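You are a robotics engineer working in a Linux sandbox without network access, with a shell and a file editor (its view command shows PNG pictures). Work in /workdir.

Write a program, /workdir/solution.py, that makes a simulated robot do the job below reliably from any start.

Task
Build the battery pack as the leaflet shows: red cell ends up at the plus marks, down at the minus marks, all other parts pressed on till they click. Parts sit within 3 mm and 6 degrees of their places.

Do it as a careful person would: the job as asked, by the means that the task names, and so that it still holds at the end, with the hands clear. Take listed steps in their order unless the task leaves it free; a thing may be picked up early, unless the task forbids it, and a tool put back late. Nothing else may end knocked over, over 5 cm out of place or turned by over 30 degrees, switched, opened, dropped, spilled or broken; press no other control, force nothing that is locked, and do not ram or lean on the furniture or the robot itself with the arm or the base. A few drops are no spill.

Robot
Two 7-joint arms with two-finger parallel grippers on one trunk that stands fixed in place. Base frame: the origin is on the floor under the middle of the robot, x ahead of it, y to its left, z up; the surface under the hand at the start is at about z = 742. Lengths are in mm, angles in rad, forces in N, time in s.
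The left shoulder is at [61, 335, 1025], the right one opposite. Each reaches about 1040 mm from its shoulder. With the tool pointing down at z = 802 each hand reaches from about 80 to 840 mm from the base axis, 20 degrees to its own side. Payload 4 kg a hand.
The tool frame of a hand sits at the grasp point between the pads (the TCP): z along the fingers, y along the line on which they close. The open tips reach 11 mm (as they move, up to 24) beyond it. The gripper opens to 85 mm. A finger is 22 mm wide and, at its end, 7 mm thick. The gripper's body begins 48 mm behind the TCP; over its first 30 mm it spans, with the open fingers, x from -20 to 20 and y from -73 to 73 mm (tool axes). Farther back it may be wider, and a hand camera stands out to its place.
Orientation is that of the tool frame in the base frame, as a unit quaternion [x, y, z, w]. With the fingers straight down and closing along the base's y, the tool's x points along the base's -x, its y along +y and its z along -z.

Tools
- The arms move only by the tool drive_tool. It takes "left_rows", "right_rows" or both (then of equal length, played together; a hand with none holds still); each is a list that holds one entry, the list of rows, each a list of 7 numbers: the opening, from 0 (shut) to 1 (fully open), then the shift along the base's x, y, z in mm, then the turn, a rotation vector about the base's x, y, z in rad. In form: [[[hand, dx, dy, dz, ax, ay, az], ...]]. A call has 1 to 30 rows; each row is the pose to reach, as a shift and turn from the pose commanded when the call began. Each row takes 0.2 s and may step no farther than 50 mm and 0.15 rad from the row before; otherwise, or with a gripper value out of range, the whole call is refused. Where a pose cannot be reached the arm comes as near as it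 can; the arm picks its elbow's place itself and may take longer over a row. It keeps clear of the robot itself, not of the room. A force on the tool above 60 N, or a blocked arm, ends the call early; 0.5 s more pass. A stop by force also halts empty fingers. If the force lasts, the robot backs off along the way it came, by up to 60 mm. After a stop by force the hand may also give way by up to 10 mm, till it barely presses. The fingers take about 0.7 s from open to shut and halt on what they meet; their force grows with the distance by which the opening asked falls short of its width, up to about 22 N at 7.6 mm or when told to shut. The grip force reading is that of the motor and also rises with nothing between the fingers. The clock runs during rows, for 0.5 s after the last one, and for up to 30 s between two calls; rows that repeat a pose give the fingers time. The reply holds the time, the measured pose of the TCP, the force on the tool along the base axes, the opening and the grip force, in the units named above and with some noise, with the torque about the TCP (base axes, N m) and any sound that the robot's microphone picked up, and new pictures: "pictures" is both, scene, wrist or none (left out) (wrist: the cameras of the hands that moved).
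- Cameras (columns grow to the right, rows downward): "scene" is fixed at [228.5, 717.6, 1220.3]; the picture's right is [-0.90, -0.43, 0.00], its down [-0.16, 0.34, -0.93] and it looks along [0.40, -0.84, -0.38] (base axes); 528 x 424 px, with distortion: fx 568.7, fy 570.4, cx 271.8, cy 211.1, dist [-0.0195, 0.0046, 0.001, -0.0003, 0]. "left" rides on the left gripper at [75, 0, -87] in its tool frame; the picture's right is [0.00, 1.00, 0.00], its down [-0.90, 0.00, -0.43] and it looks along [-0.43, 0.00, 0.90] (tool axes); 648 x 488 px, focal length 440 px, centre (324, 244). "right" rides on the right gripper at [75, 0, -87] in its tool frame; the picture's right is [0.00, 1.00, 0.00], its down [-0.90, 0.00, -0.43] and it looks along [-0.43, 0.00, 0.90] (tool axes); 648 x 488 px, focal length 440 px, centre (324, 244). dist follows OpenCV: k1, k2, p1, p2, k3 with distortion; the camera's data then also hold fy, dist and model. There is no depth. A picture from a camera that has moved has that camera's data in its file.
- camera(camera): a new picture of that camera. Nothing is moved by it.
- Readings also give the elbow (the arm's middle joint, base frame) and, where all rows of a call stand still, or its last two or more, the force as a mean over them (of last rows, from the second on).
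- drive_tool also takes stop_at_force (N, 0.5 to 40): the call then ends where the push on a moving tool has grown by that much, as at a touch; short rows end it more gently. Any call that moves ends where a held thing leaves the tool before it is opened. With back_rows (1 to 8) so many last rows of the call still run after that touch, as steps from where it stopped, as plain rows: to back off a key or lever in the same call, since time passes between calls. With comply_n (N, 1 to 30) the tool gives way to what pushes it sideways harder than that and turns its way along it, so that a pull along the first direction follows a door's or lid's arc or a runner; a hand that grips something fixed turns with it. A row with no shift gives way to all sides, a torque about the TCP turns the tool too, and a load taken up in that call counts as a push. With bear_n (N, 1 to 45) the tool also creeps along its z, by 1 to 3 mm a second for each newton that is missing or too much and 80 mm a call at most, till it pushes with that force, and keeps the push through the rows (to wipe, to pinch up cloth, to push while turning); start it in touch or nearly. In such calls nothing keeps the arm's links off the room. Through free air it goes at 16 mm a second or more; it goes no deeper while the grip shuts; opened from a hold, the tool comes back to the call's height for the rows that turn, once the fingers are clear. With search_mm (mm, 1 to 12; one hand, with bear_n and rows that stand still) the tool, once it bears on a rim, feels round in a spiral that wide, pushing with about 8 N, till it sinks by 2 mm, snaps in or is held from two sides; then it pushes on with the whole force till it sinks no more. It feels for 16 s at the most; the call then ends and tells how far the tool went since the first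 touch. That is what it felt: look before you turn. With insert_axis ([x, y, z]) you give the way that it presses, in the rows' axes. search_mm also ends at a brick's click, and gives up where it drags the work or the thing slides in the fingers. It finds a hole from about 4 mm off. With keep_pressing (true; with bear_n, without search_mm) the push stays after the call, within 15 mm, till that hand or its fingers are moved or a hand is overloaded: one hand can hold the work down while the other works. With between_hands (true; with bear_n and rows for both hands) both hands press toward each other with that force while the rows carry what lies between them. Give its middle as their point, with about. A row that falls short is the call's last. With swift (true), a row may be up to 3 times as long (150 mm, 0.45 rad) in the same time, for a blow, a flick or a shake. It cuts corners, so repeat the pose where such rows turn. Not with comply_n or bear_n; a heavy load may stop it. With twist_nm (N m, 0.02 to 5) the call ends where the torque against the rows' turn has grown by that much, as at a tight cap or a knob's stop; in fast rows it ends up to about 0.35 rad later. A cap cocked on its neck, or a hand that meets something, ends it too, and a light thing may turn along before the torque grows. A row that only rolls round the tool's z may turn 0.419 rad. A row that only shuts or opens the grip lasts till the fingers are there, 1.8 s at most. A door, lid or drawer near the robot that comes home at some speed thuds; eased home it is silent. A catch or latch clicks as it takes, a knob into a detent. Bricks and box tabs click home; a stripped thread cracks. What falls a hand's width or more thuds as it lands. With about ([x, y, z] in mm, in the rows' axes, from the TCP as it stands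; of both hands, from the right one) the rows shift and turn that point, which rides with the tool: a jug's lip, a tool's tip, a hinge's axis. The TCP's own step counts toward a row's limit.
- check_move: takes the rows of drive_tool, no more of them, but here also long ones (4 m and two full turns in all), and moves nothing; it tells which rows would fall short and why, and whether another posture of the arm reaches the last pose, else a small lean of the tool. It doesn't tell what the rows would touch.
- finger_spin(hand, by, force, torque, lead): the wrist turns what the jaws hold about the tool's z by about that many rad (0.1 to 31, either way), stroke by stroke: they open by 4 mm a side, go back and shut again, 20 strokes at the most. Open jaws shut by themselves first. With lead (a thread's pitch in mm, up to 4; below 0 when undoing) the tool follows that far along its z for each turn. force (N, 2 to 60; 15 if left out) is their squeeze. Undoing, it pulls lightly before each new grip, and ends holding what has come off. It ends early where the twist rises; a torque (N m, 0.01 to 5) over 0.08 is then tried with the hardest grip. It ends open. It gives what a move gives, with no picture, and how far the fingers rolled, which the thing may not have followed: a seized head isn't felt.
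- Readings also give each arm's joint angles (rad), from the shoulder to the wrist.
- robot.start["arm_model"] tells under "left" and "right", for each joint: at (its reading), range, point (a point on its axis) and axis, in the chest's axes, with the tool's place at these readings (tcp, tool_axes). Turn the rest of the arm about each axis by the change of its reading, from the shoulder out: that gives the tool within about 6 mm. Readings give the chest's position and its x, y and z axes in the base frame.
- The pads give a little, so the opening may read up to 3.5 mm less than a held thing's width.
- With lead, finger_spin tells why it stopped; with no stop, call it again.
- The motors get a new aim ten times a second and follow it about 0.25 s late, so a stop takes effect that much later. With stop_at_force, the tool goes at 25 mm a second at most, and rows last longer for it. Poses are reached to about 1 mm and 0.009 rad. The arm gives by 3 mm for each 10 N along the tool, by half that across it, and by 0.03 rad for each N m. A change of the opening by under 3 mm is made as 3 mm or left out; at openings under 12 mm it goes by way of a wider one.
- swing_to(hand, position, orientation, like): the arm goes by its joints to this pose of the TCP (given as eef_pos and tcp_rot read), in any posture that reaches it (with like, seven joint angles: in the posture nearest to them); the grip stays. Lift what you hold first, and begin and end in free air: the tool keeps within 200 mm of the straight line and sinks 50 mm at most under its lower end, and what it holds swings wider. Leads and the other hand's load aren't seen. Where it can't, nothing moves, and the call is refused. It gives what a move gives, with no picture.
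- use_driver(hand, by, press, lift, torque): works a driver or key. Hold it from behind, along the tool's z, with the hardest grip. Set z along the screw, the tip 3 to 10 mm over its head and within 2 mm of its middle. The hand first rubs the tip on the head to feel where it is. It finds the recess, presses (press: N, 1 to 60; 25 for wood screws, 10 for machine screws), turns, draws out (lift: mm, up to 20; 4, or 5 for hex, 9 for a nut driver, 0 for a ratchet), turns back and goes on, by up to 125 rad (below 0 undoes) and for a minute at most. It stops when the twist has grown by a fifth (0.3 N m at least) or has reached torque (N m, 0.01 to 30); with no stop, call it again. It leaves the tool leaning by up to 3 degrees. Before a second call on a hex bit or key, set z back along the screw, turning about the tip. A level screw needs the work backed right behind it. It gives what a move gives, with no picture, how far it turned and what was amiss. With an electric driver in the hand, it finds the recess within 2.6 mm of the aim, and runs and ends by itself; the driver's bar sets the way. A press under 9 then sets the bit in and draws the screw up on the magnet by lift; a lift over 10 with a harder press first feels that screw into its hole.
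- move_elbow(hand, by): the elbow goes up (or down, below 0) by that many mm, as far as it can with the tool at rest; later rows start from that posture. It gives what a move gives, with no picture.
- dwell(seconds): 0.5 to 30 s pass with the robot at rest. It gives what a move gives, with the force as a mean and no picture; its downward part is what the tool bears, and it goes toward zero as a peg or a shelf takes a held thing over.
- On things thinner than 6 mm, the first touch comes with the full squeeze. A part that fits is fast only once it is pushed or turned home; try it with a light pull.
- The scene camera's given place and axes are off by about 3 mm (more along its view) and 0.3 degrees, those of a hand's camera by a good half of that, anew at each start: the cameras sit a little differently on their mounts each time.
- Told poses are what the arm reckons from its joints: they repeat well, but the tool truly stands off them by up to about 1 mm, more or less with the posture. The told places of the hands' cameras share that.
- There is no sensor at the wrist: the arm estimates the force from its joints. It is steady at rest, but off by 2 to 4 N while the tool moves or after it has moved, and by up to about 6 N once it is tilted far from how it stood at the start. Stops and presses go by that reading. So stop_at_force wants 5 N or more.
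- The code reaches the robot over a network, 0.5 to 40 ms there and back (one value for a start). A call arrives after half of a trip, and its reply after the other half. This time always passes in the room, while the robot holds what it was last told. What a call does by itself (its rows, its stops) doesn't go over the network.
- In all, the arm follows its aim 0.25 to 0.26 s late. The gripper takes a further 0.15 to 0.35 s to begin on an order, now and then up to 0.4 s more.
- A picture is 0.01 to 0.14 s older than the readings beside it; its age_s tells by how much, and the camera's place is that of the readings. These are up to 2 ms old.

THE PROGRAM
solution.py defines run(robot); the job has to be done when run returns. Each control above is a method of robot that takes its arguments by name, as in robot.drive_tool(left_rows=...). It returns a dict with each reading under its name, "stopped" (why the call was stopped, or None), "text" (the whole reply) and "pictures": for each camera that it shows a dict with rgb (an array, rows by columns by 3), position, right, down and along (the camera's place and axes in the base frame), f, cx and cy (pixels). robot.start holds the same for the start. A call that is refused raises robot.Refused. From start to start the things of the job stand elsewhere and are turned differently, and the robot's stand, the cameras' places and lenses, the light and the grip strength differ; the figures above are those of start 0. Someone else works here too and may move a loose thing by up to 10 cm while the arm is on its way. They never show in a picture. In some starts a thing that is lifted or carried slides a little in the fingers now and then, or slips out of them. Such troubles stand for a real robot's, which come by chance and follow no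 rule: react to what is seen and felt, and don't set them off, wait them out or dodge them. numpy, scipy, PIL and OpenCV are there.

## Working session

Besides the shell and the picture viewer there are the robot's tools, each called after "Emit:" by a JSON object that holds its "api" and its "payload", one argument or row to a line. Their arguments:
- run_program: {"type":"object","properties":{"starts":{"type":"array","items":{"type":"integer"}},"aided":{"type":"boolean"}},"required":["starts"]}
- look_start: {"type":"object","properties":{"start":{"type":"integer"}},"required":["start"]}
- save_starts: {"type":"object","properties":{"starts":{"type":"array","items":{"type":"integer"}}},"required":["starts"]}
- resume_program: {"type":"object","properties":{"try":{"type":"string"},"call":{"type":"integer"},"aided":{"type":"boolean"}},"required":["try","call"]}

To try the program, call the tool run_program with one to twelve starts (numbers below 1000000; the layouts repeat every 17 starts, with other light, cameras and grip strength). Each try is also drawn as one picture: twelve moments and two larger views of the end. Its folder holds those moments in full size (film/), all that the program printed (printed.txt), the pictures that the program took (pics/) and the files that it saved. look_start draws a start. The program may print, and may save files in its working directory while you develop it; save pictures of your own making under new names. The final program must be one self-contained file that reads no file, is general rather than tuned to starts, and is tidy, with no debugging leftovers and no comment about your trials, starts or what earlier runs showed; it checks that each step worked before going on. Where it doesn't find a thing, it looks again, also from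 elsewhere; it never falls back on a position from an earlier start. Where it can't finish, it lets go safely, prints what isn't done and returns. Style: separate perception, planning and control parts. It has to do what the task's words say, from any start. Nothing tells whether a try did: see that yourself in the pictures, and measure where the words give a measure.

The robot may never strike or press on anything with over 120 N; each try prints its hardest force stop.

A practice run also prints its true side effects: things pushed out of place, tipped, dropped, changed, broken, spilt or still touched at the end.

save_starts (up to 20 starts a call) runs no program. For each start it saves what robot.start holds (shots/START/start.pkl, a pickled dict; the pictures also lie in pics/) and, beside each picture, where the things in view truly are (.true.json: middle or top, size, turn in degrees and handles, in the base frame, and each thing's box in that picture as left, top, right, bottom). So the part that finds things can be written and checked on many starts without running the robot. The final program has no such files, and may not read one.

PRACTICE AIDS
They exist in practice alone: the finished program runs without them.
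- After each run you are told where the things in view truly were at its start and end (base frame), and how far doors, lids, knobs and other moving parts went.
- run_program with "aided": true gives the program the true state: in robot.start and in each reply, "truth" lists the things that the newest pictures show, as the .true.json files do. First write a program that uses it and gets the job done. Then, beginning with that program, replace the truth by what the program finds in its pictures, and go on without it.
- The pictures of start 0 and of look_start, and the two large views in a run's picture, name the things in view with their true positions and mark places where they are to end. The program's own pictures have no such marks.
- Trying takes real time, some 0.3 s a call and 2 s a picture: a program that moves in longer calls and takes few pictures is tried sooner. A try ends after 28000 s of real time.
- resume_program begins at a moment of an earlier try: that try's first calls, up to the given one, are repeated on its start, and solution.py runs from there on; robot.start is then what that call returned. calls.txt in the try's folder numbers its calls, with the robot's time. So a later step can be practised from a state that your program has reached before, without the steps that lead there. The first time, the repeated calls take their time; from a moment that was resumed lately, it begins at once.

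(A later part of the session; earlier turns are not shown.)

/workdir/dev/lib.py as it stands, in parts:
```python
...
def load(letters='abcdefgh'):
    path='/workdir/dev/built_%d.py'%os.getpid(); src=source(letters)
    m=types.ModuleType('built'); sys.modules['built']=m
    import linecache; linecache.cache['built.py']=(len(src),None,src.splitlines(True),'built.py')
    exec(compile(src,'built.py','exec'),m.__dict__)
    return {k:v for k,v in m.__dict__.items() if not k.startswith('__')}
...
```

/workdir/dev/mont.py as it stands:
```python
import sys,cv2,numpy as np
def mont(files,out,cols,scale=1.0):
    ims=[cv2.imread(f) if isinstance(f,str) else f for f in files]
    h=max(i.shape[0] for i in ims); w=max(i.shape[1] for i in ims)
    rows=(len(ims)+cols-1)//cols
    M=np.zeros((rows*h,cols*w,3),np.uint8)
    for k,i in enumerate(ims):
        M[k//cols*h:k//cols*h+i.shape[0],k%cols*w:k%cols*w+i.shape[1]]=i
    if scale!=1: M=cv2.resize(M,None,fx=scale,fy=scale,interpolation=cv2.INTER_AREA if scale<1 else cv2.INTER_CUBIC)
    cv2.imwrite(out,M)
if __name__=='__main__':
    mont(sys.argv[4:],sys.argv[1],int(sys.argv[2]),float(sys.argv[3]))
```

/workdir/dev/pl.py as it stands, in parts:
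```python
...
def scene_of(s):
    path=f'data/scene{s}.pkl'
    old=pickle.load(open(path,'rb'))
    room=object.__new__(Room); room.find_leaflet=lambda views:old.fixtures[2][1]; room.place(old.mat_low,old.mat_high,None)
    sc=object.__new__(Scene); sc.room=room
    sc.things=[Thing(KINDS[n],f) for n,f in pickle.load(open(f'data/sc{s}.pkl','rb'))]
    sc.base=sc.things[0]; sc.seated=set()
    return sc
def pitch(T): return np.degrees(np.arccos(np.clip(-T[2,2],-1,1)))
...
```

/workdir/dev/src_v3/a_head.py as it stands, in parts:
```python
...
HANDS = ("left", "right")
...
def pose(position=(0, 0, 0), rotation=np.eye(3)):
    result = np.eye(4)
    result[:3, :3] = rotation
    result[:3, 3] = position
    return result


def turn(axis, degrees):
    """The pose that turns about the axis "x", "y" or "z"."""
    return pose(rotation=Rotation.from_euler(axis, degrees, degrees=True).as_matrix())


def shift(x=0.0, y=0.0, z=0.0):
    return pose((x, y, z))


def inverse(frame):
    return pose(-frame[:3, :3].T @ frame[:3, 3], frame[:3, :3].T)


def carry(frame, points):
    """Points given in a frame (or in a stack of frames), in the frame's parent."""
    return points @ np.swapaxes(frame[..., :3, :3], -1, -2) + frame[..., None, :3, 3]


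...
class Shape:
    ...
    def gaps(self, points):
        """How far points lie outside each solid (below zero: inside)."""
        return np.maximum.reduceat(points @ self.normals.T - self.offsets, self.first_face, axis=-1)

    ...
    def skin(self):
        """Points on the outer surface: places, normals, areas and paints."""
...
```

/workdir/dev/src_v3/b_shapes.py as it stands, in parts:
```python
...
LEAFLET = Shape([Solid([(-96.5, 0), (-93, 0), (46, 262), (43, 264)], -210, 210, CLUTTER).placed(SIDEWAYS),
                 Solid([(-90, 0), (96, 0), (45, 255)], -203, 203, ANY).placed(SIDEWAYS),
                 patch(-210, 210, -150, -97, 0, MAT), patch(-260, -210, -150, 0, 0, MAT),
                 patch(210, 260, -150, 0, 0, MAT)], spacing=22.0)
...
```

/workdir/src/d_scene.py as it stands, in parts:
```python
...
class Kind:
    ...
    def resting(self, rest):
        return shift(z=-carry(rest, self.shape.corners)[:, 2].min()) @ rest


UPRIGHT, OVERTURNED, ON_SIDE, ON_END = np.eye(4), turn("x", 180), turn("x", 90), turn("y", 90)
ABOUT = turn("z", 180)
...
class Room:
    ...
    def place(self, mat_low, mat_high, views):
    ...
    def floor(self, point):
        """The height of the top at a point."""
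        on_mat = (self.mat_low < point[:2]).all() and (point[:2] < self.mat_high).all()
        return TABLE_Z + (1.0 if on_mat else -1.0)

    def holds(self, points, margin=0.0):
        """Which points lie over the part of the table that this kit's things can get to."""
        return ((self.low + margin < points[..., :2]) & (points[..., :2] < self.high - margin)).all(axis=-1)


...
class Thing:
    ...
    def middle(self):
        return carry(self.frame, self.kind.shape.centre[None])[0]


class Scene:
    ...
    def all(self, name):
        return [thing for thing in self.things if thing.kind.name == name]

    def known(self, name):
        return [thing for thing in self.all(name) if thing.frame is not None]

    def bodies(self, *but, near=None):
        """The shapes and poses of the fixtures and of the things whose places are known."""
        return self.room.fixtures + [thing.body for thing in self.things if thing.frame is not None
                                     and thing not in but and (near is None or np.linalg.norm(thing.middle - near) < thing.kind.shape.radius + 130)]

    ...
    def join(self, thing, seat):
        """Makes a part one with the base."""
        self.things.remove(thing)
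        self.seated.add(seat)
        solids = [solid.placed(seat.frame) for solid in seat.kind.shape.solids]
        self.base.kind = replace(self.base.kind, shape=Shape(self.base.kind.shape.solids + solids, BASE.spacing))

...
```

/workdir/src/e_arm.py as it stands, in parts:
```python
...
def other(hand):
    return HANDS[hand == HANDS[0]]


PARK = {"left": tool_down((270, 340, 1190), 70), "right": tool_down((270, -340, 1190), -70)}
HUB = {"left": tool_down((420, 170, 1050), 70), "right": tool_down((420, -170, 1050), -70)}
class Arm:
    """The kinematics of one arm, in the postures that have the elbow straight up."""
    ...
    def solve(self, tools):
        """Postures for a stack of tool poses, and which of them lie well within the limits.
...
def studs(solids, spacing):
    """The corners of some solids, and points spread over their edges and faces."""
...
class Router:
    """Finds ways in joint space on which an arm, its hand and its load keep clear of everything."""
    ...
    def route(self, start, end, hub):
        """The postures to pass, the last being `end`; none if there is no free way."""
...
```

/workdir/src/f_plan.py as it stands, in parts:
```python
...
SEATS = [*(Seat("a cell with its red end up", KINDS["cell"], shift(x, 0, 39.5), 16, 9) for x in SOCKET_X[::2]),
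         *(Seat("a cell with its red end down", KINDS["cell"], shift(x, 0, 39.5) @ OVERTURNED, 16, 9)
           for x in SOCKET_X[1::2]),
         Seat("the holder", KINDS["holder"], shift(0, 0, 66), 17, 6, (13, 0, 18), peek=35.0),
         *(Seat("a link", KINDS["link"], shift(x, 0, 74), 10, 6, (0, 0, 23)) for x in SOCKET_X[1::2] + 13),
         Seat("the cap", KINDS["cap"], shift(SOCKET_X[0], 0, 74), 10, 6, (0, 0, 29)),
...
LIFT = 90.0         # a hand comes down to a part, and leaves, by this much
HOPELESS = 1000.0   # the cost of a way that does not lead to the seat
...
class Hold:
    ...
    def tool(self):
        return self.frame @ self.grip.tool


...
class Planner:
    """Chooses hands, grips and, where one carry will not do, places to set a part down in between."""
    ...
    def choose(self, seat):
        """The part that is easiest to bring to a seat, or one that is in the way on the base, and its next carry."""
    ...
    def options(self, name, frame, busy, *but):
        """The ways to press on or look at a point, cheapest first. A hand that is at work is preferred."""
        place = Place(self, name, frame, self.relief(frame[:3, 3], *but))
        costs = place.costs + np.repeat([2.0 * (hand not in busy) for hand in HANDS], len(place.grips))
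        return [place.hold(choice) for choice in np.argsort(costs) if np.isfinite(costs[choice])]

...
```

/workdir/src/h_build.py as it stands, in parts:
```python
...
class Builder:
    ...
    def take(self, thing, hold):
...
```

```bash
cd /workdir && cat dev/pl.py dev/pl4.py dev/lib.py | head -120; cat dev/stress.py; ls dev data | head -100 | tr '\n' ' '
```

```text
"""offline plan check on the surveyed layouts: python dev/pl.py [-v] [-j seed] layouts"""
from lib import *
sys.modules['built'].LOG=lambda *a:None
def scene_of(s):
    path=f'data/scene{s}.pkl'
    old=pickle.load(open(path,'rb'))
    room=object.__new__(Room); room.find_leaflet=lambda views:old.fixtures[2][1]; room.place(old.mat_low,old.mat_high,None)
    sc=object.__new__(Scene); sc.room=room
    sc.things=[Thing(KINDS[n],f) for n,f in pickle.load(open(f'data/sc{s}.pkl','rb'))]
    sc.base=sc.things[0]; sc.seated=set()
    return sc
def pitch(T): return np.degrees(np.arccos(np.clip(-T[2,2],-1,1)))
if __name__=='__main__':
  A=sys.argv[1:]; verbose='-v' in A; jig=None
  if '-j' in A: i=A.index('-j'); jig=int(A[i+1]); del A[i:i+2]
  for s in [int(a) for a in A if a!='-v']:
    sc=scene_of(s); st=pickle.load(open(f'shots/{s}/start.pkl','rb')); arms={h:Arm(st,h) for h in HANDS}
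    if jig is not None:
        r=np.random.default_rng(jig*100+s); sc.base.frame=shift(*r.uniform(-20,20,2))@sc.base.frame@turn('z',r.uniform(-8,8))
    park={h:arms[h].solve(PARK[h][None])[0][0] for h in HANDS}; hub={h:arms[h].solve(HUB[h][None])[0][0] for h in HANDS}
    q=dict(park); pl=Planner(arms,sc,lambda h:q[h]); out=[]; t00=time.time()
    for seat in SEATS:
        for hop in range(4):
            t0=time.time()
            try: thing,mv=pl.choose(seat)
            except Trouble as e: out.append(f'FAIL {seat.label} {e}'); break
            h=mv.take.hand; a=arms[h]; q[other(h)]=park[other(h)]
            q1=a.solve((shift(z=LIFT)@mv.take.tool)[None])[0][0]; q2=a.solve((shift(z=LIFT)@shift(*-seat.dodge*mv.seats*mv.leave.tool[:3,2]*(1,1,0))@mv.leave.tool)[None])[0][0]
            r1=Router(a,sc,round(mv.take.opening),[]).route(q[h],q1,hub[h]); f0=thing.frame; thing.frame=None
            r2=Router(a,sc,round(mv.take.grip.width),[carry(inverse(mv.take.grip.tool),studs(thing.kind.shape.solids,8))]).route(q1,q2,hub[h])
            q[h]=q2; thing.frame=mv.leave.frame
            line=f'{seat.kind.name} {h[0]} c{mv.cost:.0f} p{pitch(mv.take.tool):.0f}/{pitch(mv.leave.tool):.0f} r{len(r1)}/{len(r2)}'+(' B2' if min(q1[5],q2[5])<0 else '')+('' if mv.seats else ' ->table')
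            if verbose: print(line,f0[:3,3],round(time.time()-t0,1),q1,q2)
            elif mv.cost>25 or not r1 or not r2 or 'B2' in line: out.append(line)
            if mv.seats: sc.join(thing,seat); break
        if seat.button and not pl.options('press',sc.base.frame@seat.frame@shift(*seat.button),HANDS): out.append('NOPRESS '+seat.label)
    print('==',s,round(time.time()-t00),'; '.join(out),flush=True)
"""which seats are out of reach when the base is moved"""
from pl import *
R=float(sys.argv[1])
for s in map(int,sys.argv[2:]):
  sc=scene_of(s); st=pickle.load(open(f'shots/{s}/start.pkl','rb')); arms={h:Arm(st,h) for h in HANDS}
  pl=Planner(arms,sc,lambda h:arms[h].solve(PARK[h][None])[0][0])
  if s==0: print([arms[h].solve(PARK[h][None]) for h in HANDS],[arms[h].forward(arms[h].solve(PARK[h][None])[0])[1][0,3] for h in HANDS])
  for seat in SEATS[:-1]: sc.join(sc.known(seat.kind.name)[0],seat)
  seat=SEATS[-1]; th=sc.all('fuse')[0]; f0=sc.base.frame; r=np.random.default_rng(s); out=[]
  for k in range(12):
      a=r.uniform(0,6.3); d=R*(k>0)
      sc.base.frame=shift(d*np.cos(a),d*np.sin(a))@f0@turn('z',r.uniform(-8,8)*(k>0))
      c=pl.seat_place(th,seat).costs; out.append('%.0f(%d)'%(c.min(),np.isfinite(c).sum()))
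  print(s,' '.join(out))
import sys,os,pickle,json,time,types
sys.path.insert(0,'/workdir/dev')
import numpy as np, cv2
from mont import mont
np.set_printoptions(suppress=True,linewidth=170,precision=2)
def source(letters='abcdefgh'):
    return ''.join(open('/workdir/src/'+f).read() for f in sorted(os.listdir('/workdir/src')) if f[0] in letters and f.endswith('.py'))
def load(letters='abcdefgh'):
    path='/workdir/dev/built_%d.py'%os.getpid(); src=source(letters)
    m=types.ModuleType('built'); sys.modules['built']=m
    import linecache; linecache.cache['built.py']=(len(src),None,src.splitlines(True),'built.py')
    exec(compile(src,'built.py','exec'),m.__dict__)
    return {k:v for k,v in m.__dict__.items() if not k.startswith('__')}
G=load(); globals().update(G)
LOG=sys.modules['built'].LOG=print
def survey(s,spoil=None):
    D=pickle.load(open(f'/workdir/data/sv{s}.pkl','rb'))
    if spoil:
        for d in D: d['pic']['rgb']=spoil(d['pic']['rgb'],d['hand'])
    cams={h:HandCamera() for h in HANDS}
    for h in HANDS: cams[h].calibrate([Shot(d['pic'],d['tool'],d['width']) for d in D if d['hand']==h])
    views=[cams[d['hand']].view(Shot(d['pic'],d['tool'],d['width'])) for d in D]
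    th={}
    for d in D:
        for t in d['truth'] or []: th[(t['name'],tuple(t['centre']))]=t
    return views,list(th.values()),cams
def draw(v,items,s=1,box=None,col=(255,0,255)):
    x0,y0,x1,y1=box or (0,0,648,488)
    im=cv2.resize((v.rgb[y0:y1,x0:x1,::-1]*255).clip(0,255).astype(np.uint8),None,fx=s,fy=s,interpolation=cv2.INTER_CUBIC)
    for sh,T in items:
        e=(v.eye-T[:3,3])@T[:3,:3]; front=sh.normals@e>sh.offsets
        E=sh.edges[(front[sh.edges[:,2]]|front[sh.edges[:,3]])&~(front[sh.edges[:,2]]&front[sh.edges[:,3]]&((sh.normals[sh.edges[:,2]]*sh.normals[sh.edges[:,3]]).sum(1)>0.8))]
        P=np.vstack([np.linspace(sh.corners[a],sh.corners[b],int(np.clip(np.linalg.norm(sh.corners[a]-sh.corners[b])*s/2.5,2,400))) for a,b in E[:,:2]])
        d=np.linalg.norm(P-e,axis=1); dep,_=sh.cast(e,(P-e)/d[:,None]); P=P[dep>d-0.5]
        px,z=v.project(carry(T,P)); px=((px[z>10]+0.5-[x0,y0])*s-0.5).round().astype(int)
        px=px[(px>=0).all(1)&(px<im.shape[1::-1]).all(1)]; im[px[:,1],px[:,0]]=col
    return im
def around(v,P,w,h):
    u,r=v.project(np.array(P,float))[0]; x0=int(np.clip(u-w/2,0,648-w)); y0=int(np.clip(r-h/2,0,488-h)); return x0,y0,x0+w,y0+h
import glob
def kept(run,n):
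    """view, scene, load of a kept picture"""
    D=pickle.load(open(glob.glob(f'/workdir/runs/{run}*')[0]+f'/view{n:03d}.pkl','rb'))
    v=View(Shot(*D['shot']),D['mount'][D['hand']],D['gains'])
    room=object.__new__(Room); room.find_leaflet=lambda views:D['room'][2]; room.place(*D['room'][:2],None)
    sc=object.__new__(Scene); sc.room=room; sc.things=[Thing(KINDS[n],f) for n,f in D['things']]; sc.base=sc.things[0]; sc.seated=set()
    solids=list(BASE.solids)
    for seat,(n,place) in zip(SEATS,D['seated']):
        sc.seated.add(seat); solids+=[x.placed(place) for x in KINDS[n].shape.solids]
    sc.base.kind=replace(sc.base.kind,shape=Shape(solids,BASE.spacing)); sc.start=D.get('start')
    return v,sc,D['load'] and (KINDS[D['load'][0]],D['load'][1])
def sheet(ims,cols,path='/workdir/dev/m1.png',s=1):
    ims=[cv2.resize(i,None,fx=s,fy=s,interpolation=cv2.INTER_AREA) for i in ims]; ims+=[ims[0]*0]*(-len(ims)%cols)
    cv2.imwrite(path,np.vstack([np.hstack(ims[k:k+cols]) for k in range(0,len(ims),cols)]))
"""python dev/stress.py P KINDS [seed]: appends to solution.py a hook that drops carried parts (practice only)"""
import sys
open('/workdir/solution.py','a').write('''

_hop = Builder.hop
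_RNG = []
_DROPS = {}
def hop(self, hand, joints, tool=None, splits=3):
    if not _RNG:
        _RNG.append(np.random.default_rng(int(abs(self.rig.robot.start["left_eef_pos"][0]) * 10) + %s))
    rng = _RNG[0]
    if self.holds(hand) and splits == 3 and tool is not None and self.load.thing.kind.name in %r:
        key = len(self.scene.seated)
        if rng.random() < %s and _DROPS.get(key, 0) < 2:
            _DROPS[key] = _DROPS.get(key, 0) + 1
            now = self.rig.joints(hand)
            _hop(self, hand, now + rng.uniform(0.7, 0.99) * (joints - now))
            LOG('TROUBLE (made) drop at', self.rig.tool(hand)[:3, 3].round())
            self.rig.drive(hand, width=self.load.grip.width + 14)
            self.rig.drive(hand, width=0)
            self.check()
    _hop(self, hand, joints, tool, splits)
Builder.hop = hop
''' % (sys.argv[3] if len(sys.argv)>3 else 0, sys.argv[2].split(','), sys.argv[1]))
data: fw.npz looks.npy sc0.pkl sc1.pkl sc10.pkl sc11.pkl sc12.pkl sc13.pkl sc14.pkl sc15.pkl sc16.pkl sc2.pkl sc3.pkl sc4.pkl sc5.pkl sc6.pkl sc7.pkl sc8.pkl sc9.pkl scene0.pkl scene1.pkl scene10.pkl scene11.pkl scene12.pkl scene13.pkl scene14.pkl scene15.pkl scene16.pkl scene2.pkl scene3.pkl scene4.pkl scene5.pkl scene6.pkl scene7.pkl scene8.pkl scene9.pkl sv0.pkl sv1.pkl sv10.pkl sv11.pkl sv12.pkl sv13.pkl sv14.pkl sv15.pkl sv16.pkl sv2.pkl sv3.pkl sv4.pkl sv5.pkl sv6.pkl sv7.pkl sv8.pkl sv9.pkl  dev: NOTES.md __pycache__ b1.py ba.py ba0.npy c1.py cache.py cal.py cal_cap.png cal_fuse.png cal_link.png cal_module.png col.pkl col.py col2.py cov.py d1.py d2.py d3.py d4.py d5.py d6.py dall.sh f1.py ih.py ih2.py ih3.py k1.py k2.py k3.py l1.py l2.py l3.py lib.py log.sh m1.png m2.png m3.png make.sh map.py meas.py mont.py o1.py o2.py 
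```

```bash
cd /workdir && cat > dev/lay.py <<'EOF'
from pl import *
for s in range(17):
    sc=scene_of(s); st=pickle.load(open(f'shots/{s}/start.pkl','rb'))
    yaw=lambda f:np.degrees(np.arctan2(f[1,0],f[0,0]))
    r=sc.room; L=r.fixtures[2][1]
    d=lambda n:'%s(%.0f,%.0f,%.0f)'%(n[:3],*sc.all(n)[0].frame[:2,3],yaw(sc.all(n)[0].frame))
    print(s,'mat',r.mat_low.round(),r.mat_high.round(),'leaf(%.0f,%.0f,%.0f)'%(*L[:2,3],yaw(L)),d('base'),d('holder'),d('rack'),d('stand'),'ch',np.round(st['chest position']))
EOF
python dev/lay.py; sed -n 1,12p dev/st.py | cut -c1-150
```

```text
0 mat [ 458. -430.] [978. 278.] leaf(847,-17,-85) bas(569,-110,-89) hol(687,11,-89) rac(574,193,0) sta(674,-228,0) ch [   0.   -0. 1025.]
1 mat [ 458. -430.] [978. 278.] leaf(822,-35,-89) bas(569,-70,-90) hol(435,-76,-86) rac(574,194,-0) sta(675,-228,-180) ch [   0.   -0. 1025.]
2 mat [ 558. -530.] [1078.  178.] leaf(946,-265,-86) bas(672,-180,-90) hol(773,-131,-81) rac(668,103,2) sta(776,-330,0) ch [  -0.   -0. 1025.]
3 mat [ 458. -430.] [978. 278.] leaf(831,-95,-89) bas(560,-113,-96) hol(685,2,-87) rac(590,214,-4) sta(674,-229,-0) ch [   0.    0. 1025.]
4 mat [ 510. -478.] [1030.  230.] leaf(887,-114,-91) bas(615,-111,-92) hol(732,-59,-96) rac(642,146,-3) sta(725,-278,-0) ch [  -0.   -0. 1025.]
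5 mat [ 458. -430.] [978. 278.] leaf(842,-116,-96) bas(352,31,-85) hol(659,8,-93) rac(575,193,0) sta(604,-299,-155) ch [   0.    0. 1025.]
6 mat [ 458. -430.] [978. 278.] leaf(853,-17,-92) bas(388,-23,-113) hol(667,-21,-90) rac(588,210,1) sta(674,-229,0) ch [  -0.    0. 1025.]
7 mat [ 458. -530.] [978. 178.] leaf(836,-163,-94) bas(585,-187,-91) hol(684,-137,-91) rac(573,93,0) sta(675,-327,0) ch [  -0.   -0. 1025.]
8 mat [ 458. -530.] [978. 178.] leaf(830,-145,-87) bas(568,-170,-90) hol(371,-83,-4) rac(583,89,-2) sta(676,-328,0) ch [  -0.    0. 1025.]
9 mat [ 458. -430.] [978. 278.] leaf(845,-12,-89) bas(397,-73,-19) hol(634,-11,-93) rac(577,212,1) sta(675,-228,-180) ch [  -0.   -0. 1025.]
10 mat [ 458. -430.] [978. 278.] leaf(853,-28,-93) bas(545,-89,-96) hol(662,-14,-83) rac(560,172,0) sta(673,-229,0) ch [  -0.   -0. 1025.]
11 mat [ 558. -482.] [1078.  226.] leaf(949,-40,-89) bas(519,-41,-10) hol(765,-44,-96) rac(675,141,-0) sta(775,-280,-0) ch [  -0.    0. 1025.]
12 mat [ 458. -430.] [978. 278.] leaf(855,-97,-91) bas(582,-54,-95) hol(686,-32,-86) rac(606,197,2) sta(690,-267,-6) ch [   0.    0. 1025.]
13 mat [ 558. -430.] [1078.  278.] leaf(955,-1,-89) bas(493,-168,-130) hol(803,-1,82) rac(673,194,0) sta(775,-227,0) ch [  -0.   -0. 1025.]
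14 mat [ 510. -478.] [1030.  226.] leaf(914,-200,-90) bas(643,-173,88) hol(720,-88,-92) rac(611,161,2) sta(725,-278,0) ch [   0.    0. 1025.]
15 mat [ 458. -530.] [978. 178.] leaf(853,-75,-93) bas(547,-204,-88) hol(432,-116,72) rac(624,74,-1) sta(675,-330,-0) ch [   0.   -0. 1025.]
16 mat [ 558. -430.] [1078.  278.] leaf(954,5,-93) bas(667,-71,-92) hol(790,125,-88) rac(673,192,0) sta(776,-228,-0) ch [   0.   -0. 1025.]
"""python dev/st.py RUN.. : insertion statistics"""
import sys,glob,re,collections
S=collections.defaultdict(list)
for r in sys.argv[1:]:
  for d in sorted(glob.glob(f'/workdir/runs/{r}_start*')):
    cur=None
    for l in open(d+'/log.txt'):
        if l.startswith('PLAN'):
            k=re.search(r'(cell|holder|link|cap|module|fuse)',l).group(1); cur=[d.split('/')[-1],0,0,0,[]]; S[k].append(cur)
        elif l.startswith('VIEW'): v=int(l.split()[1])
        elif l.startswith('ended'): cur[1]+=1; cur[4].append(v)
        elif l.startswith('pushed'): cur[2]+=1
```

View /workdir/start0/pics/000_scene.png

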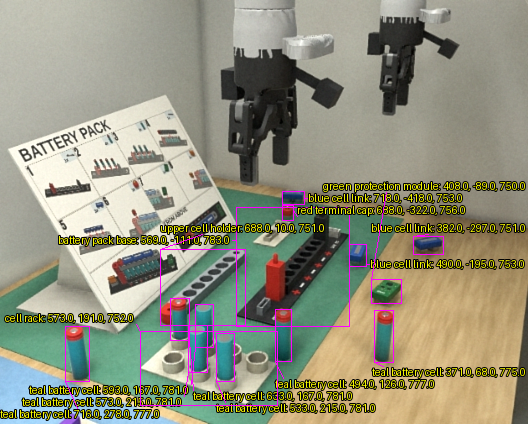

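```bash
cd /workdir && cat > dev/lay2.py <<'EOF'
from pl import *
import collections
P=collections.defaultdict(list); gaps=[]
for s in range(17):
    sc=scene_of(s); r=sc.room
    for t in sc.things:
        P[t.kind.name].append([*(t.middle[:2]-r.mat_low),t.frame[2,2],*t.middle[:2]])
    for t in sc.things:
        if t.kind.name in('base','holder','link','cap','module','fuse','cell'):
            pts=carry(t.frame,t.kind.shape.skin[0])
            g=[]
            for o in sc.things:
                if o is t or (t.kind.name in('cell',) and o.kind.name in('rack','cell')) or (o.kind.name=='stand' and t.kind.name in('cap','link','fuse','module')): continue
                q=carry(o.frame,o.kind.shape.skin[0])
                g.append(np.linalg.norm(pts[:,None,:2]-q[None,:,:2],axis=-1).min())
            gaps.append((round(min(g)),t.kind.name,s))
for k,v in P.items():
    v=np.array(v); print(k,len(v),'rel x',np.percentile(v[:,0],[0,10,50,90,100]).round(),'rel y',np.percentile(v[:,1],[0,10,50,90,100]).round(),'abs x',np.percentile(v[:,3],[0,100]).round(),'y',np.percentile(v[:,4],[0,100]).round(),'upz',collections.Counter(v[:,2].round(1)))
print(sorted(gaps)[:30])
EOF
python dev/lay2.py
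```

```text
base 17 rel x [-106.  -68.  105.  125.  133.] rel y [260. 312. 357. 420. 459.] abs x [352. 672.] y [-205.   29.] upz Counter({np.float64(1.0): 17})
holder 17 rel x [-87. -24. 210. 230. 245.] rel y [354. 392. 419. 443. 555.] abs x [371. 803.] y [-137.  125.] upz Counter({np.float64(1.0): 17})
rack 17 rel x [101. 107. 117. 139. 166.] rel y [602. 613. 624. 641. 644.] abs x [561. 676.] y [ 74. 214.] upz Counter({np.float64(1.0): 17})
stand 17 rel x [146. 215. 217. 218. 232.] rel y [131. 185. 201. 202. 203.] abs x [604. 776.] y [-330. -227.] upz Counter({np.float64(1.0): 17})
cell 119 rel x [-158.   42.  120.  246.  315.] rel y [408. 516. 613. 664. 738.] abs x [300. 819.] y [-88. 285.] upz Counter({np.float64(1.0): 60, np.float64(-1.0): 51, np.float64(-0.0): 7, np.float64(0.4): 1})
link 51 rel x [-137.  -79.   54.  260.  370.] rel y [-16.  50. 135. 382. 449.] abs x [373. 928.] y [-546.   19.] upz Counter({np.float64(1.0): 51})
module 17 rel x [-122.  -54.  100.  267.  378.] rel y [ 23.  67. 136. 395. 469.] abs x [408. 836.] y [-444.   39.] upz Counter({np.float64(1.0): 16, np.float64(0.8): 1})
fuse 17 rel x [-97. -65. 114. 319. 355.] rel y [ 60.  77. 171. 291. 327.] abs x [361. 813.] y [-470. -122.] upz Counter({np.float64(0.0): 17})
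cap 17 rel x [-46.  -4. 124. 205. 230.] rel y [ 40.  50. 115. 272. 391.] abs x [412. 771.] y [-488. -139.] upz Counter({np.float64(1.0): 17})
[(5, 'cell', 12), (5, 'holder', 12), (11, 'base', 12), (11, 'base', 16), (11, 'cell', 16), (15, 'cell', 16), (15, 'holder', 16), (18, 'base', 1), (18, 'holder', 7), (18, 'holder', 14), (18, 'link', 1), (21, 'cell', 6), (21, 'cell', 16), (21, 'holder', 6), (23, 'base', 8), (23, 'cell', 14), (23, 'fuse', 8), (23, 'fuse', 11), (23, 'holder', 11), (24, 'base', 14), (24, 'cell', 13), (24, 'holder', 5), (24, 'link', 5), (24, 'link', 5), (24, 'link', 13), (25, 'base', 2), (25, 'base', 4), (25, 'cap', 4), (25, 'cap', 14), (25, 'cell', 11)]
```

```bash
cd /workdir && cat > dev/syn.py <<'EOF'
"""offline plan check on synthetic layouts: python dev/syn.py first last"""
from pl import *
SH=np.array([[61,335],[61,-335]])
def far(p): return np.linalg.norm(SH-p[:2],axis=1).min()
def synth(seed):
    r=np.random.default_rng(seed); s=int(r.integers(17)); sc=scene_of(s); room=sc.room
    low=np.array([r.choice([458,510,558]),r.choice([-430,-478,-530])],float); D=shift(*(low-room.mat_low))
    leaf=D@room.fixtures[2][1]; room.find_leaflet=lambda v:leaf; room.place(low,room.mat_high+D[:2,3],None)
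    for t in sc.things: t.frame=D@t.frame
    def clear(t,f,gap):
        pts=carry(f,t.kind.shape.skin[0])*(1,1,0)+(0,0,743.5)
        if not room.holds(pts,12).all(): return False
        for sh,T in sc.bodies(t):
            if sh is room.other_kit or sh is room.walls: continue
            if sh is LEAFLET:
                if sh.gaps(carry(inverse(T),pts))[:,:2].min()<gap: return False
            else:
                q=carry(T,sh.skin[0])[:,:2]
                if np.linalg.norm(q.mean(0)-pts[:,:2].mean(0))<sh.radius+t.kind.shape.radius+40 and np.linalg.norm(pts[:,None,:2]-q[None],axis=-1).min()<gap: return False
        return True
    def toss(t,xr,yr,gap,lim,rest=None):
        for k in range(200):
            p=low+[r.uniform(*xr),r.uniform(*yr)]
            if far(p)>lim or p[0]<300: continue
            R=pose(rotation=t.frame[:3,:3]) if rest is None else rest
            f=shift(*p,room.floor(p))@turn('z',r.uniform(0,360))@t.kind.resting(R)
            if clear(t,f,gap): t.frame=f; return
    loose=[t for t in sc.things if t.kind.name in('link','module','fuse','cap')]
    old={id(t):t.frame for t in loose}
    for t in loose: t.frame=None
    if r.random()<0.6: toss(sc.base,(-110,135),(250,470),14,720)
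    elif r.random()<0.3: sc.base.frame=sc.base.frame@ABOUT
    if r.random()<0.4: toss(sc.all('holder')[0],(-100,250),(300,560),16,850)
    for t in loose:
        t.frame=old[id(t)]
        if r.random()<0.7 or not clear(t,t.frame,10): toss(t,(-140,380),(-20,470),20,LIM)
    for t in sc.all('cell'):
        if r.random()<0.15: toss(t,(-160,320),(400,740),15,800,[UPRIGHT,OVERTURNED,ON_SIDE][r.integers(3)])
    return s,sc
LIM=870
def check(seed,verbose=False):
    s,sc=synth(seed); st=pickle.load(open(f'shots/{s}/start.pkl','rb')); arms={h:Arm(st,h) for h in HANDS}
    park={h:arms[h].solve(PARK[h][None])[0][0] for h in HANDS}; hub={h:arms[h].solve(HUB[h][None])[0][0] for h in HANDS}
    q=dict(park); pl=Planner(arms,sc,lambda h:q[h]); out=[]; t00=time.time()
    for seat in SEATS:
        for hop in range(5):
            try: thing,mv=pl.choose(seat)
            except Trouble as e: out.append(f'FAIL {seat.label} {e}'); sc.join(sc.known(seat.kind.name)[0],seat); break
            if mv.cost>HOPELESS: out.append(f'HOPELESS {seat.kind.name} {thing.middle.round()} far {far(thing.middle):.0f} up {thing.frame[2,2]:.1f}'); sc.join(thing,seat); break
            h=mv.take.hand; a=arms[h]; q[other(h)]=park[other(h)]
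            q1=a.solve((shift(z=LIFT)@mv.take.tool)[None])[0][0]; q2=a.solve((shift(z=LIFT)@shift(*-seat.dodge*mv.seats*mv.leave.tool[:3,2]*(1,1,0))@mv.leave.tool)[None])[0][0]
            r1=Router(a,sc,round(mv.take.opening),[]).route(q[h],q1,hub[h]); f0=thing.frame; thing.frame=None
            r2=Router(a,sc,round(mv.take.grip.width),[carry(inverse(mv.take.grip.tool),studs(thing.kind.shape.solids,8))]).route(q1,q2,hub[h])
            q[h]=q2; thing.frame=mv.leave.frame
            line=f'{seat.kind.name} {h[0]} c{mv.cost:.0f} p{pitch(mv.take.tool):.0f}/{pitch(mv.leave.tool):.0f} r{len(r1)}/{len(r2)}'+('' if mv.seats else ' ->table')
            if verbose: print(line,f0[:3,3])
            elif mv.cost>70 or not r1 or not r2 or hop>2: out.append(line)
            if mv.seats: sc.join(thing,seat); break
        if seat.button and not pl.options('press',sc.base.frame@seat.frame@shift(*seat.button),HANDS): out.append('NOPRESS '+seat.label)
    f=sc.base.frame
    print('==',seed,round(time.time()-t00),'base(%.0f,%.0f,%.0f)'%(*f[:2,3],np.degrees(np.arctan2(f[1,0],f[0,0]))),'; '.join(out),flush=True)
if __name__=='__main__':
    if sys.argv[1]=='far':
        for s in range(17):
            sc=scene_of(s); print(s,sorted([(round(far(t.middle)),t.kind.name) for t in sc.things])[-3:],round(far(sc.base.middle)))
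    elif sys.argv[1]=='-v': check(int(sys.argv[2]),True)
    else:
        for seed in range(int(sys.argv[1]),int(sys.argv[2])): check(seed)
EOF
python dev/syn.py far
(OMP_NUM_THREADS=1 OPENBLAS_NUM_THREADS=1 python dev/syn.py 0 60 > dev/syn0.txt 2>&1 &) ; (OMP_NUM_THREADS=1 OPENBLAS_NUM_THREADS=1 python dev/syn.py 60 120 > dev/syn1.txt 2>&1 &); sleep 240; cat dev/syn0.txt dev/syn1.txt
```

```text
0 [(658, 'cell'), (662, 'link'), (705, 'holder')] 555
1 [(645, 'module'), (693, 'link'), (716, 'cell')] 572
2 [(741, 'holder'), (758, 'cell'), (777, 'cell')] 630
3 [(707, 'holder'), (713, 'cell'), (749, 'link')] 546
4 [(670, 'cell'), (675, 'cell'), (725, 'holder')] 597
5 [(558, 'cell'), (682, 'holder'), (695, 'cell')] 422
6 [(682, 'holder'), (698, 'cell'), (719, 'link')] 451
7 [(654, 'holder'), (659, 'cell'), (764, 'fuse')] 544
8 [(643, 'link'), (692, 'cell'), (701, 'cell')] 533
9 [(660, 'cell'), (693, 'link'), (776, 'module')] 427
10 [(663, 'cell'), (682, 'holder'), (707, 'fuse')] 542
11 [(761, 'holder'), (775, 'module'), (798, 'cell')] 545
12 [(635, 'cell'), (663, 'module'), (695, 'holder')] 591
13 [(765, 'cell'), (814, 'holder'), (867, 'link')] 462
14 [(696, 'link'), (704, 'holder'), (782, 'cell')] 604
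15 [(648, 'cell'), (685, 'cell'), (729, 'fuse')] 503
16 [(723, 'stand'), (726, 'cell'), (759, 'holder')] 661
== 0 8 base(404,-49,57) 
== 1 32 base(632,-211,62) 
== 2 5 base(591,-125,-92) 
== 3 7 base(393,-168,-130) 
== 4 20 base(682,-154,85) 
== 5 4 base(518,-168,128) HOPELESS fuse [558. -35. 747.] far 580 up 0.0
== 6 4 base(492,-11,137) HOPELESS fuse [ 877. -379.  747.] far 817 up 0.0
== 7 31 base(619,-171,88) fuse l c21 p36/52 r1/0
== 8 21 base(455,-98,-57) 
== 9 11 base(685,-187,-91) HOPELESS fuse [ 913. -470.  747.] far 863 up 0.0
== 10 5 base(493,-168,50) 
== 11 5 base(572,-180,90) fuse l c21 p36/52 r1/0
== 12 4 base(392,-203,-13) 
== 13 7 base(647,-204,92) 
== 14 10 base(672,-128,-90) 
== 15 23 base(624,-204,77) 
== 16 16 base(438,-128,-34) 
== 60 5 base(426,-79,-83) 
== 61 10 base(637,-187,-91) HOPELESS fuse [ 865. -470.  747.] far 815 up 0.0
== 62 9 base(637,-135,89) cell r c25 p45/45 r0/0 ->table
== 63 7 base(490,-217,58) 
== 64 36 base(618,-270,-104) 
== 65 13 base(404,-21,124) 
== 66 28 base(473,-84,74) 
== 67 6 base(476,-150,-98) 
== 68 17 base(620,-118,-90) 
== 69 21 base(621,-210,-89) 
== 70 9 base(451,-179,-173) 
== 71 46 base(567,-119,-92) 
== 72 11 base(641,-191,-105) 
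== 73 4 base(404,-247,-104) 
```

```bash
cd /workdir && sleep 560; cat dev/syn0.txt dev/syn1.txt | wc -l
```

```text
104
```

```bash
cd /workdir && sleep 120; cat dev/syn0.txt dev/syn1.txt | wc -l; cat dev/syn0.txt dev/syn1.txt | grep -v ') $' | cut -c1-220
```

```text
120
== 5 4 base(518,-168,128) HOPELESS fuse [558. -35. 747.] far 580 up 0.0
== 6 4 base(492,-11,137) HOPELESS fuse [ 877. -379.  747.] far 817 up 0.0
== 7 31 base(619,-171,88) fuse l c21 p36/52 r1/0
== 9 11 base(685,-187,-91) HOPELESS fuse [ 913. -470.  747.] far 863 up 0.0
== 11 5 base(572,-180,90) fuse l c21 p36/52 r1/0
== 19 19 base(500,-93,161) HOPELESS link [ 866. -317.  754.] far 805 up 1.0
== 24 5 base(472,-156,92) fuse l c22 p28/60 r1/0
== 28 7 base(519,11,170) HOPELESS fuse [ 890. -366.  747.] far 830 up 0.0
== 30 6 base(569,-194,82) fuse l c23 p28/60 r1/0
== 34 16 base(547,-170,-85) HOPELESS fuse [ 500. -426.  745.] far 448 up 0.0
== 45 6 base(599,-204,-88) HOPELESS fuse [ 842. -360.  747.] far 781 up 0.0
== 48 4 base(452,-205,-59) HOPELESS fuse [ 900. -487.  745.] far 853 up 0.0
== 61 10 base(637,-187,-91) HOPELESS fuse [ 865. -470.  747.] far 815 up 0.0
== 62 9 base(637,-135,89) cell r c25 p45/45 r0/0 ->table
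== 77 21 base(636,-204,70) fuse l c19 p36/52 r1/0
== 78 15 base(493,-109,114) FAIL the fuse no hand can get at its place
== 83 18 base(582,-102,-95) HOPELESS fuse [ 823. -412.  747.] far 766 up 0.0
== 87 6 base(518,-86,-28) cell r c20 p45/45 r0/0
== 91 8 base(582,-102,85) fuse l c17 p36/52 r1/0
== 94 4 base(569,-210,91) HOPELESS fuse [ 618. -442.  747.] far 567 up 0.0
== 95 18 base(493,-90,81) HOPELESS fuse [ 865. -370.  747.] far 805 up 0.0
== 97 15 base(473,-25,-121) fuse r c19 p36/52 r1/0
== 103 18 base(419,-34,-127) link l c21 p45/45 r0/0; fuse r c20 p36/52 r1/0
== 106 10 base(528,-186,97) FAIL the fuse no hand can get at its place
== 107 18 base(628,-195,70) fuse l c18 p36/52 r1/0
== 112 16 base(560,-213,84) fuse l c21 p36/52 r1/0
== 119 9 base(685,-135,89) HOPELESS fuse [ 769. -496.  745.] far 726 up 0.0
```

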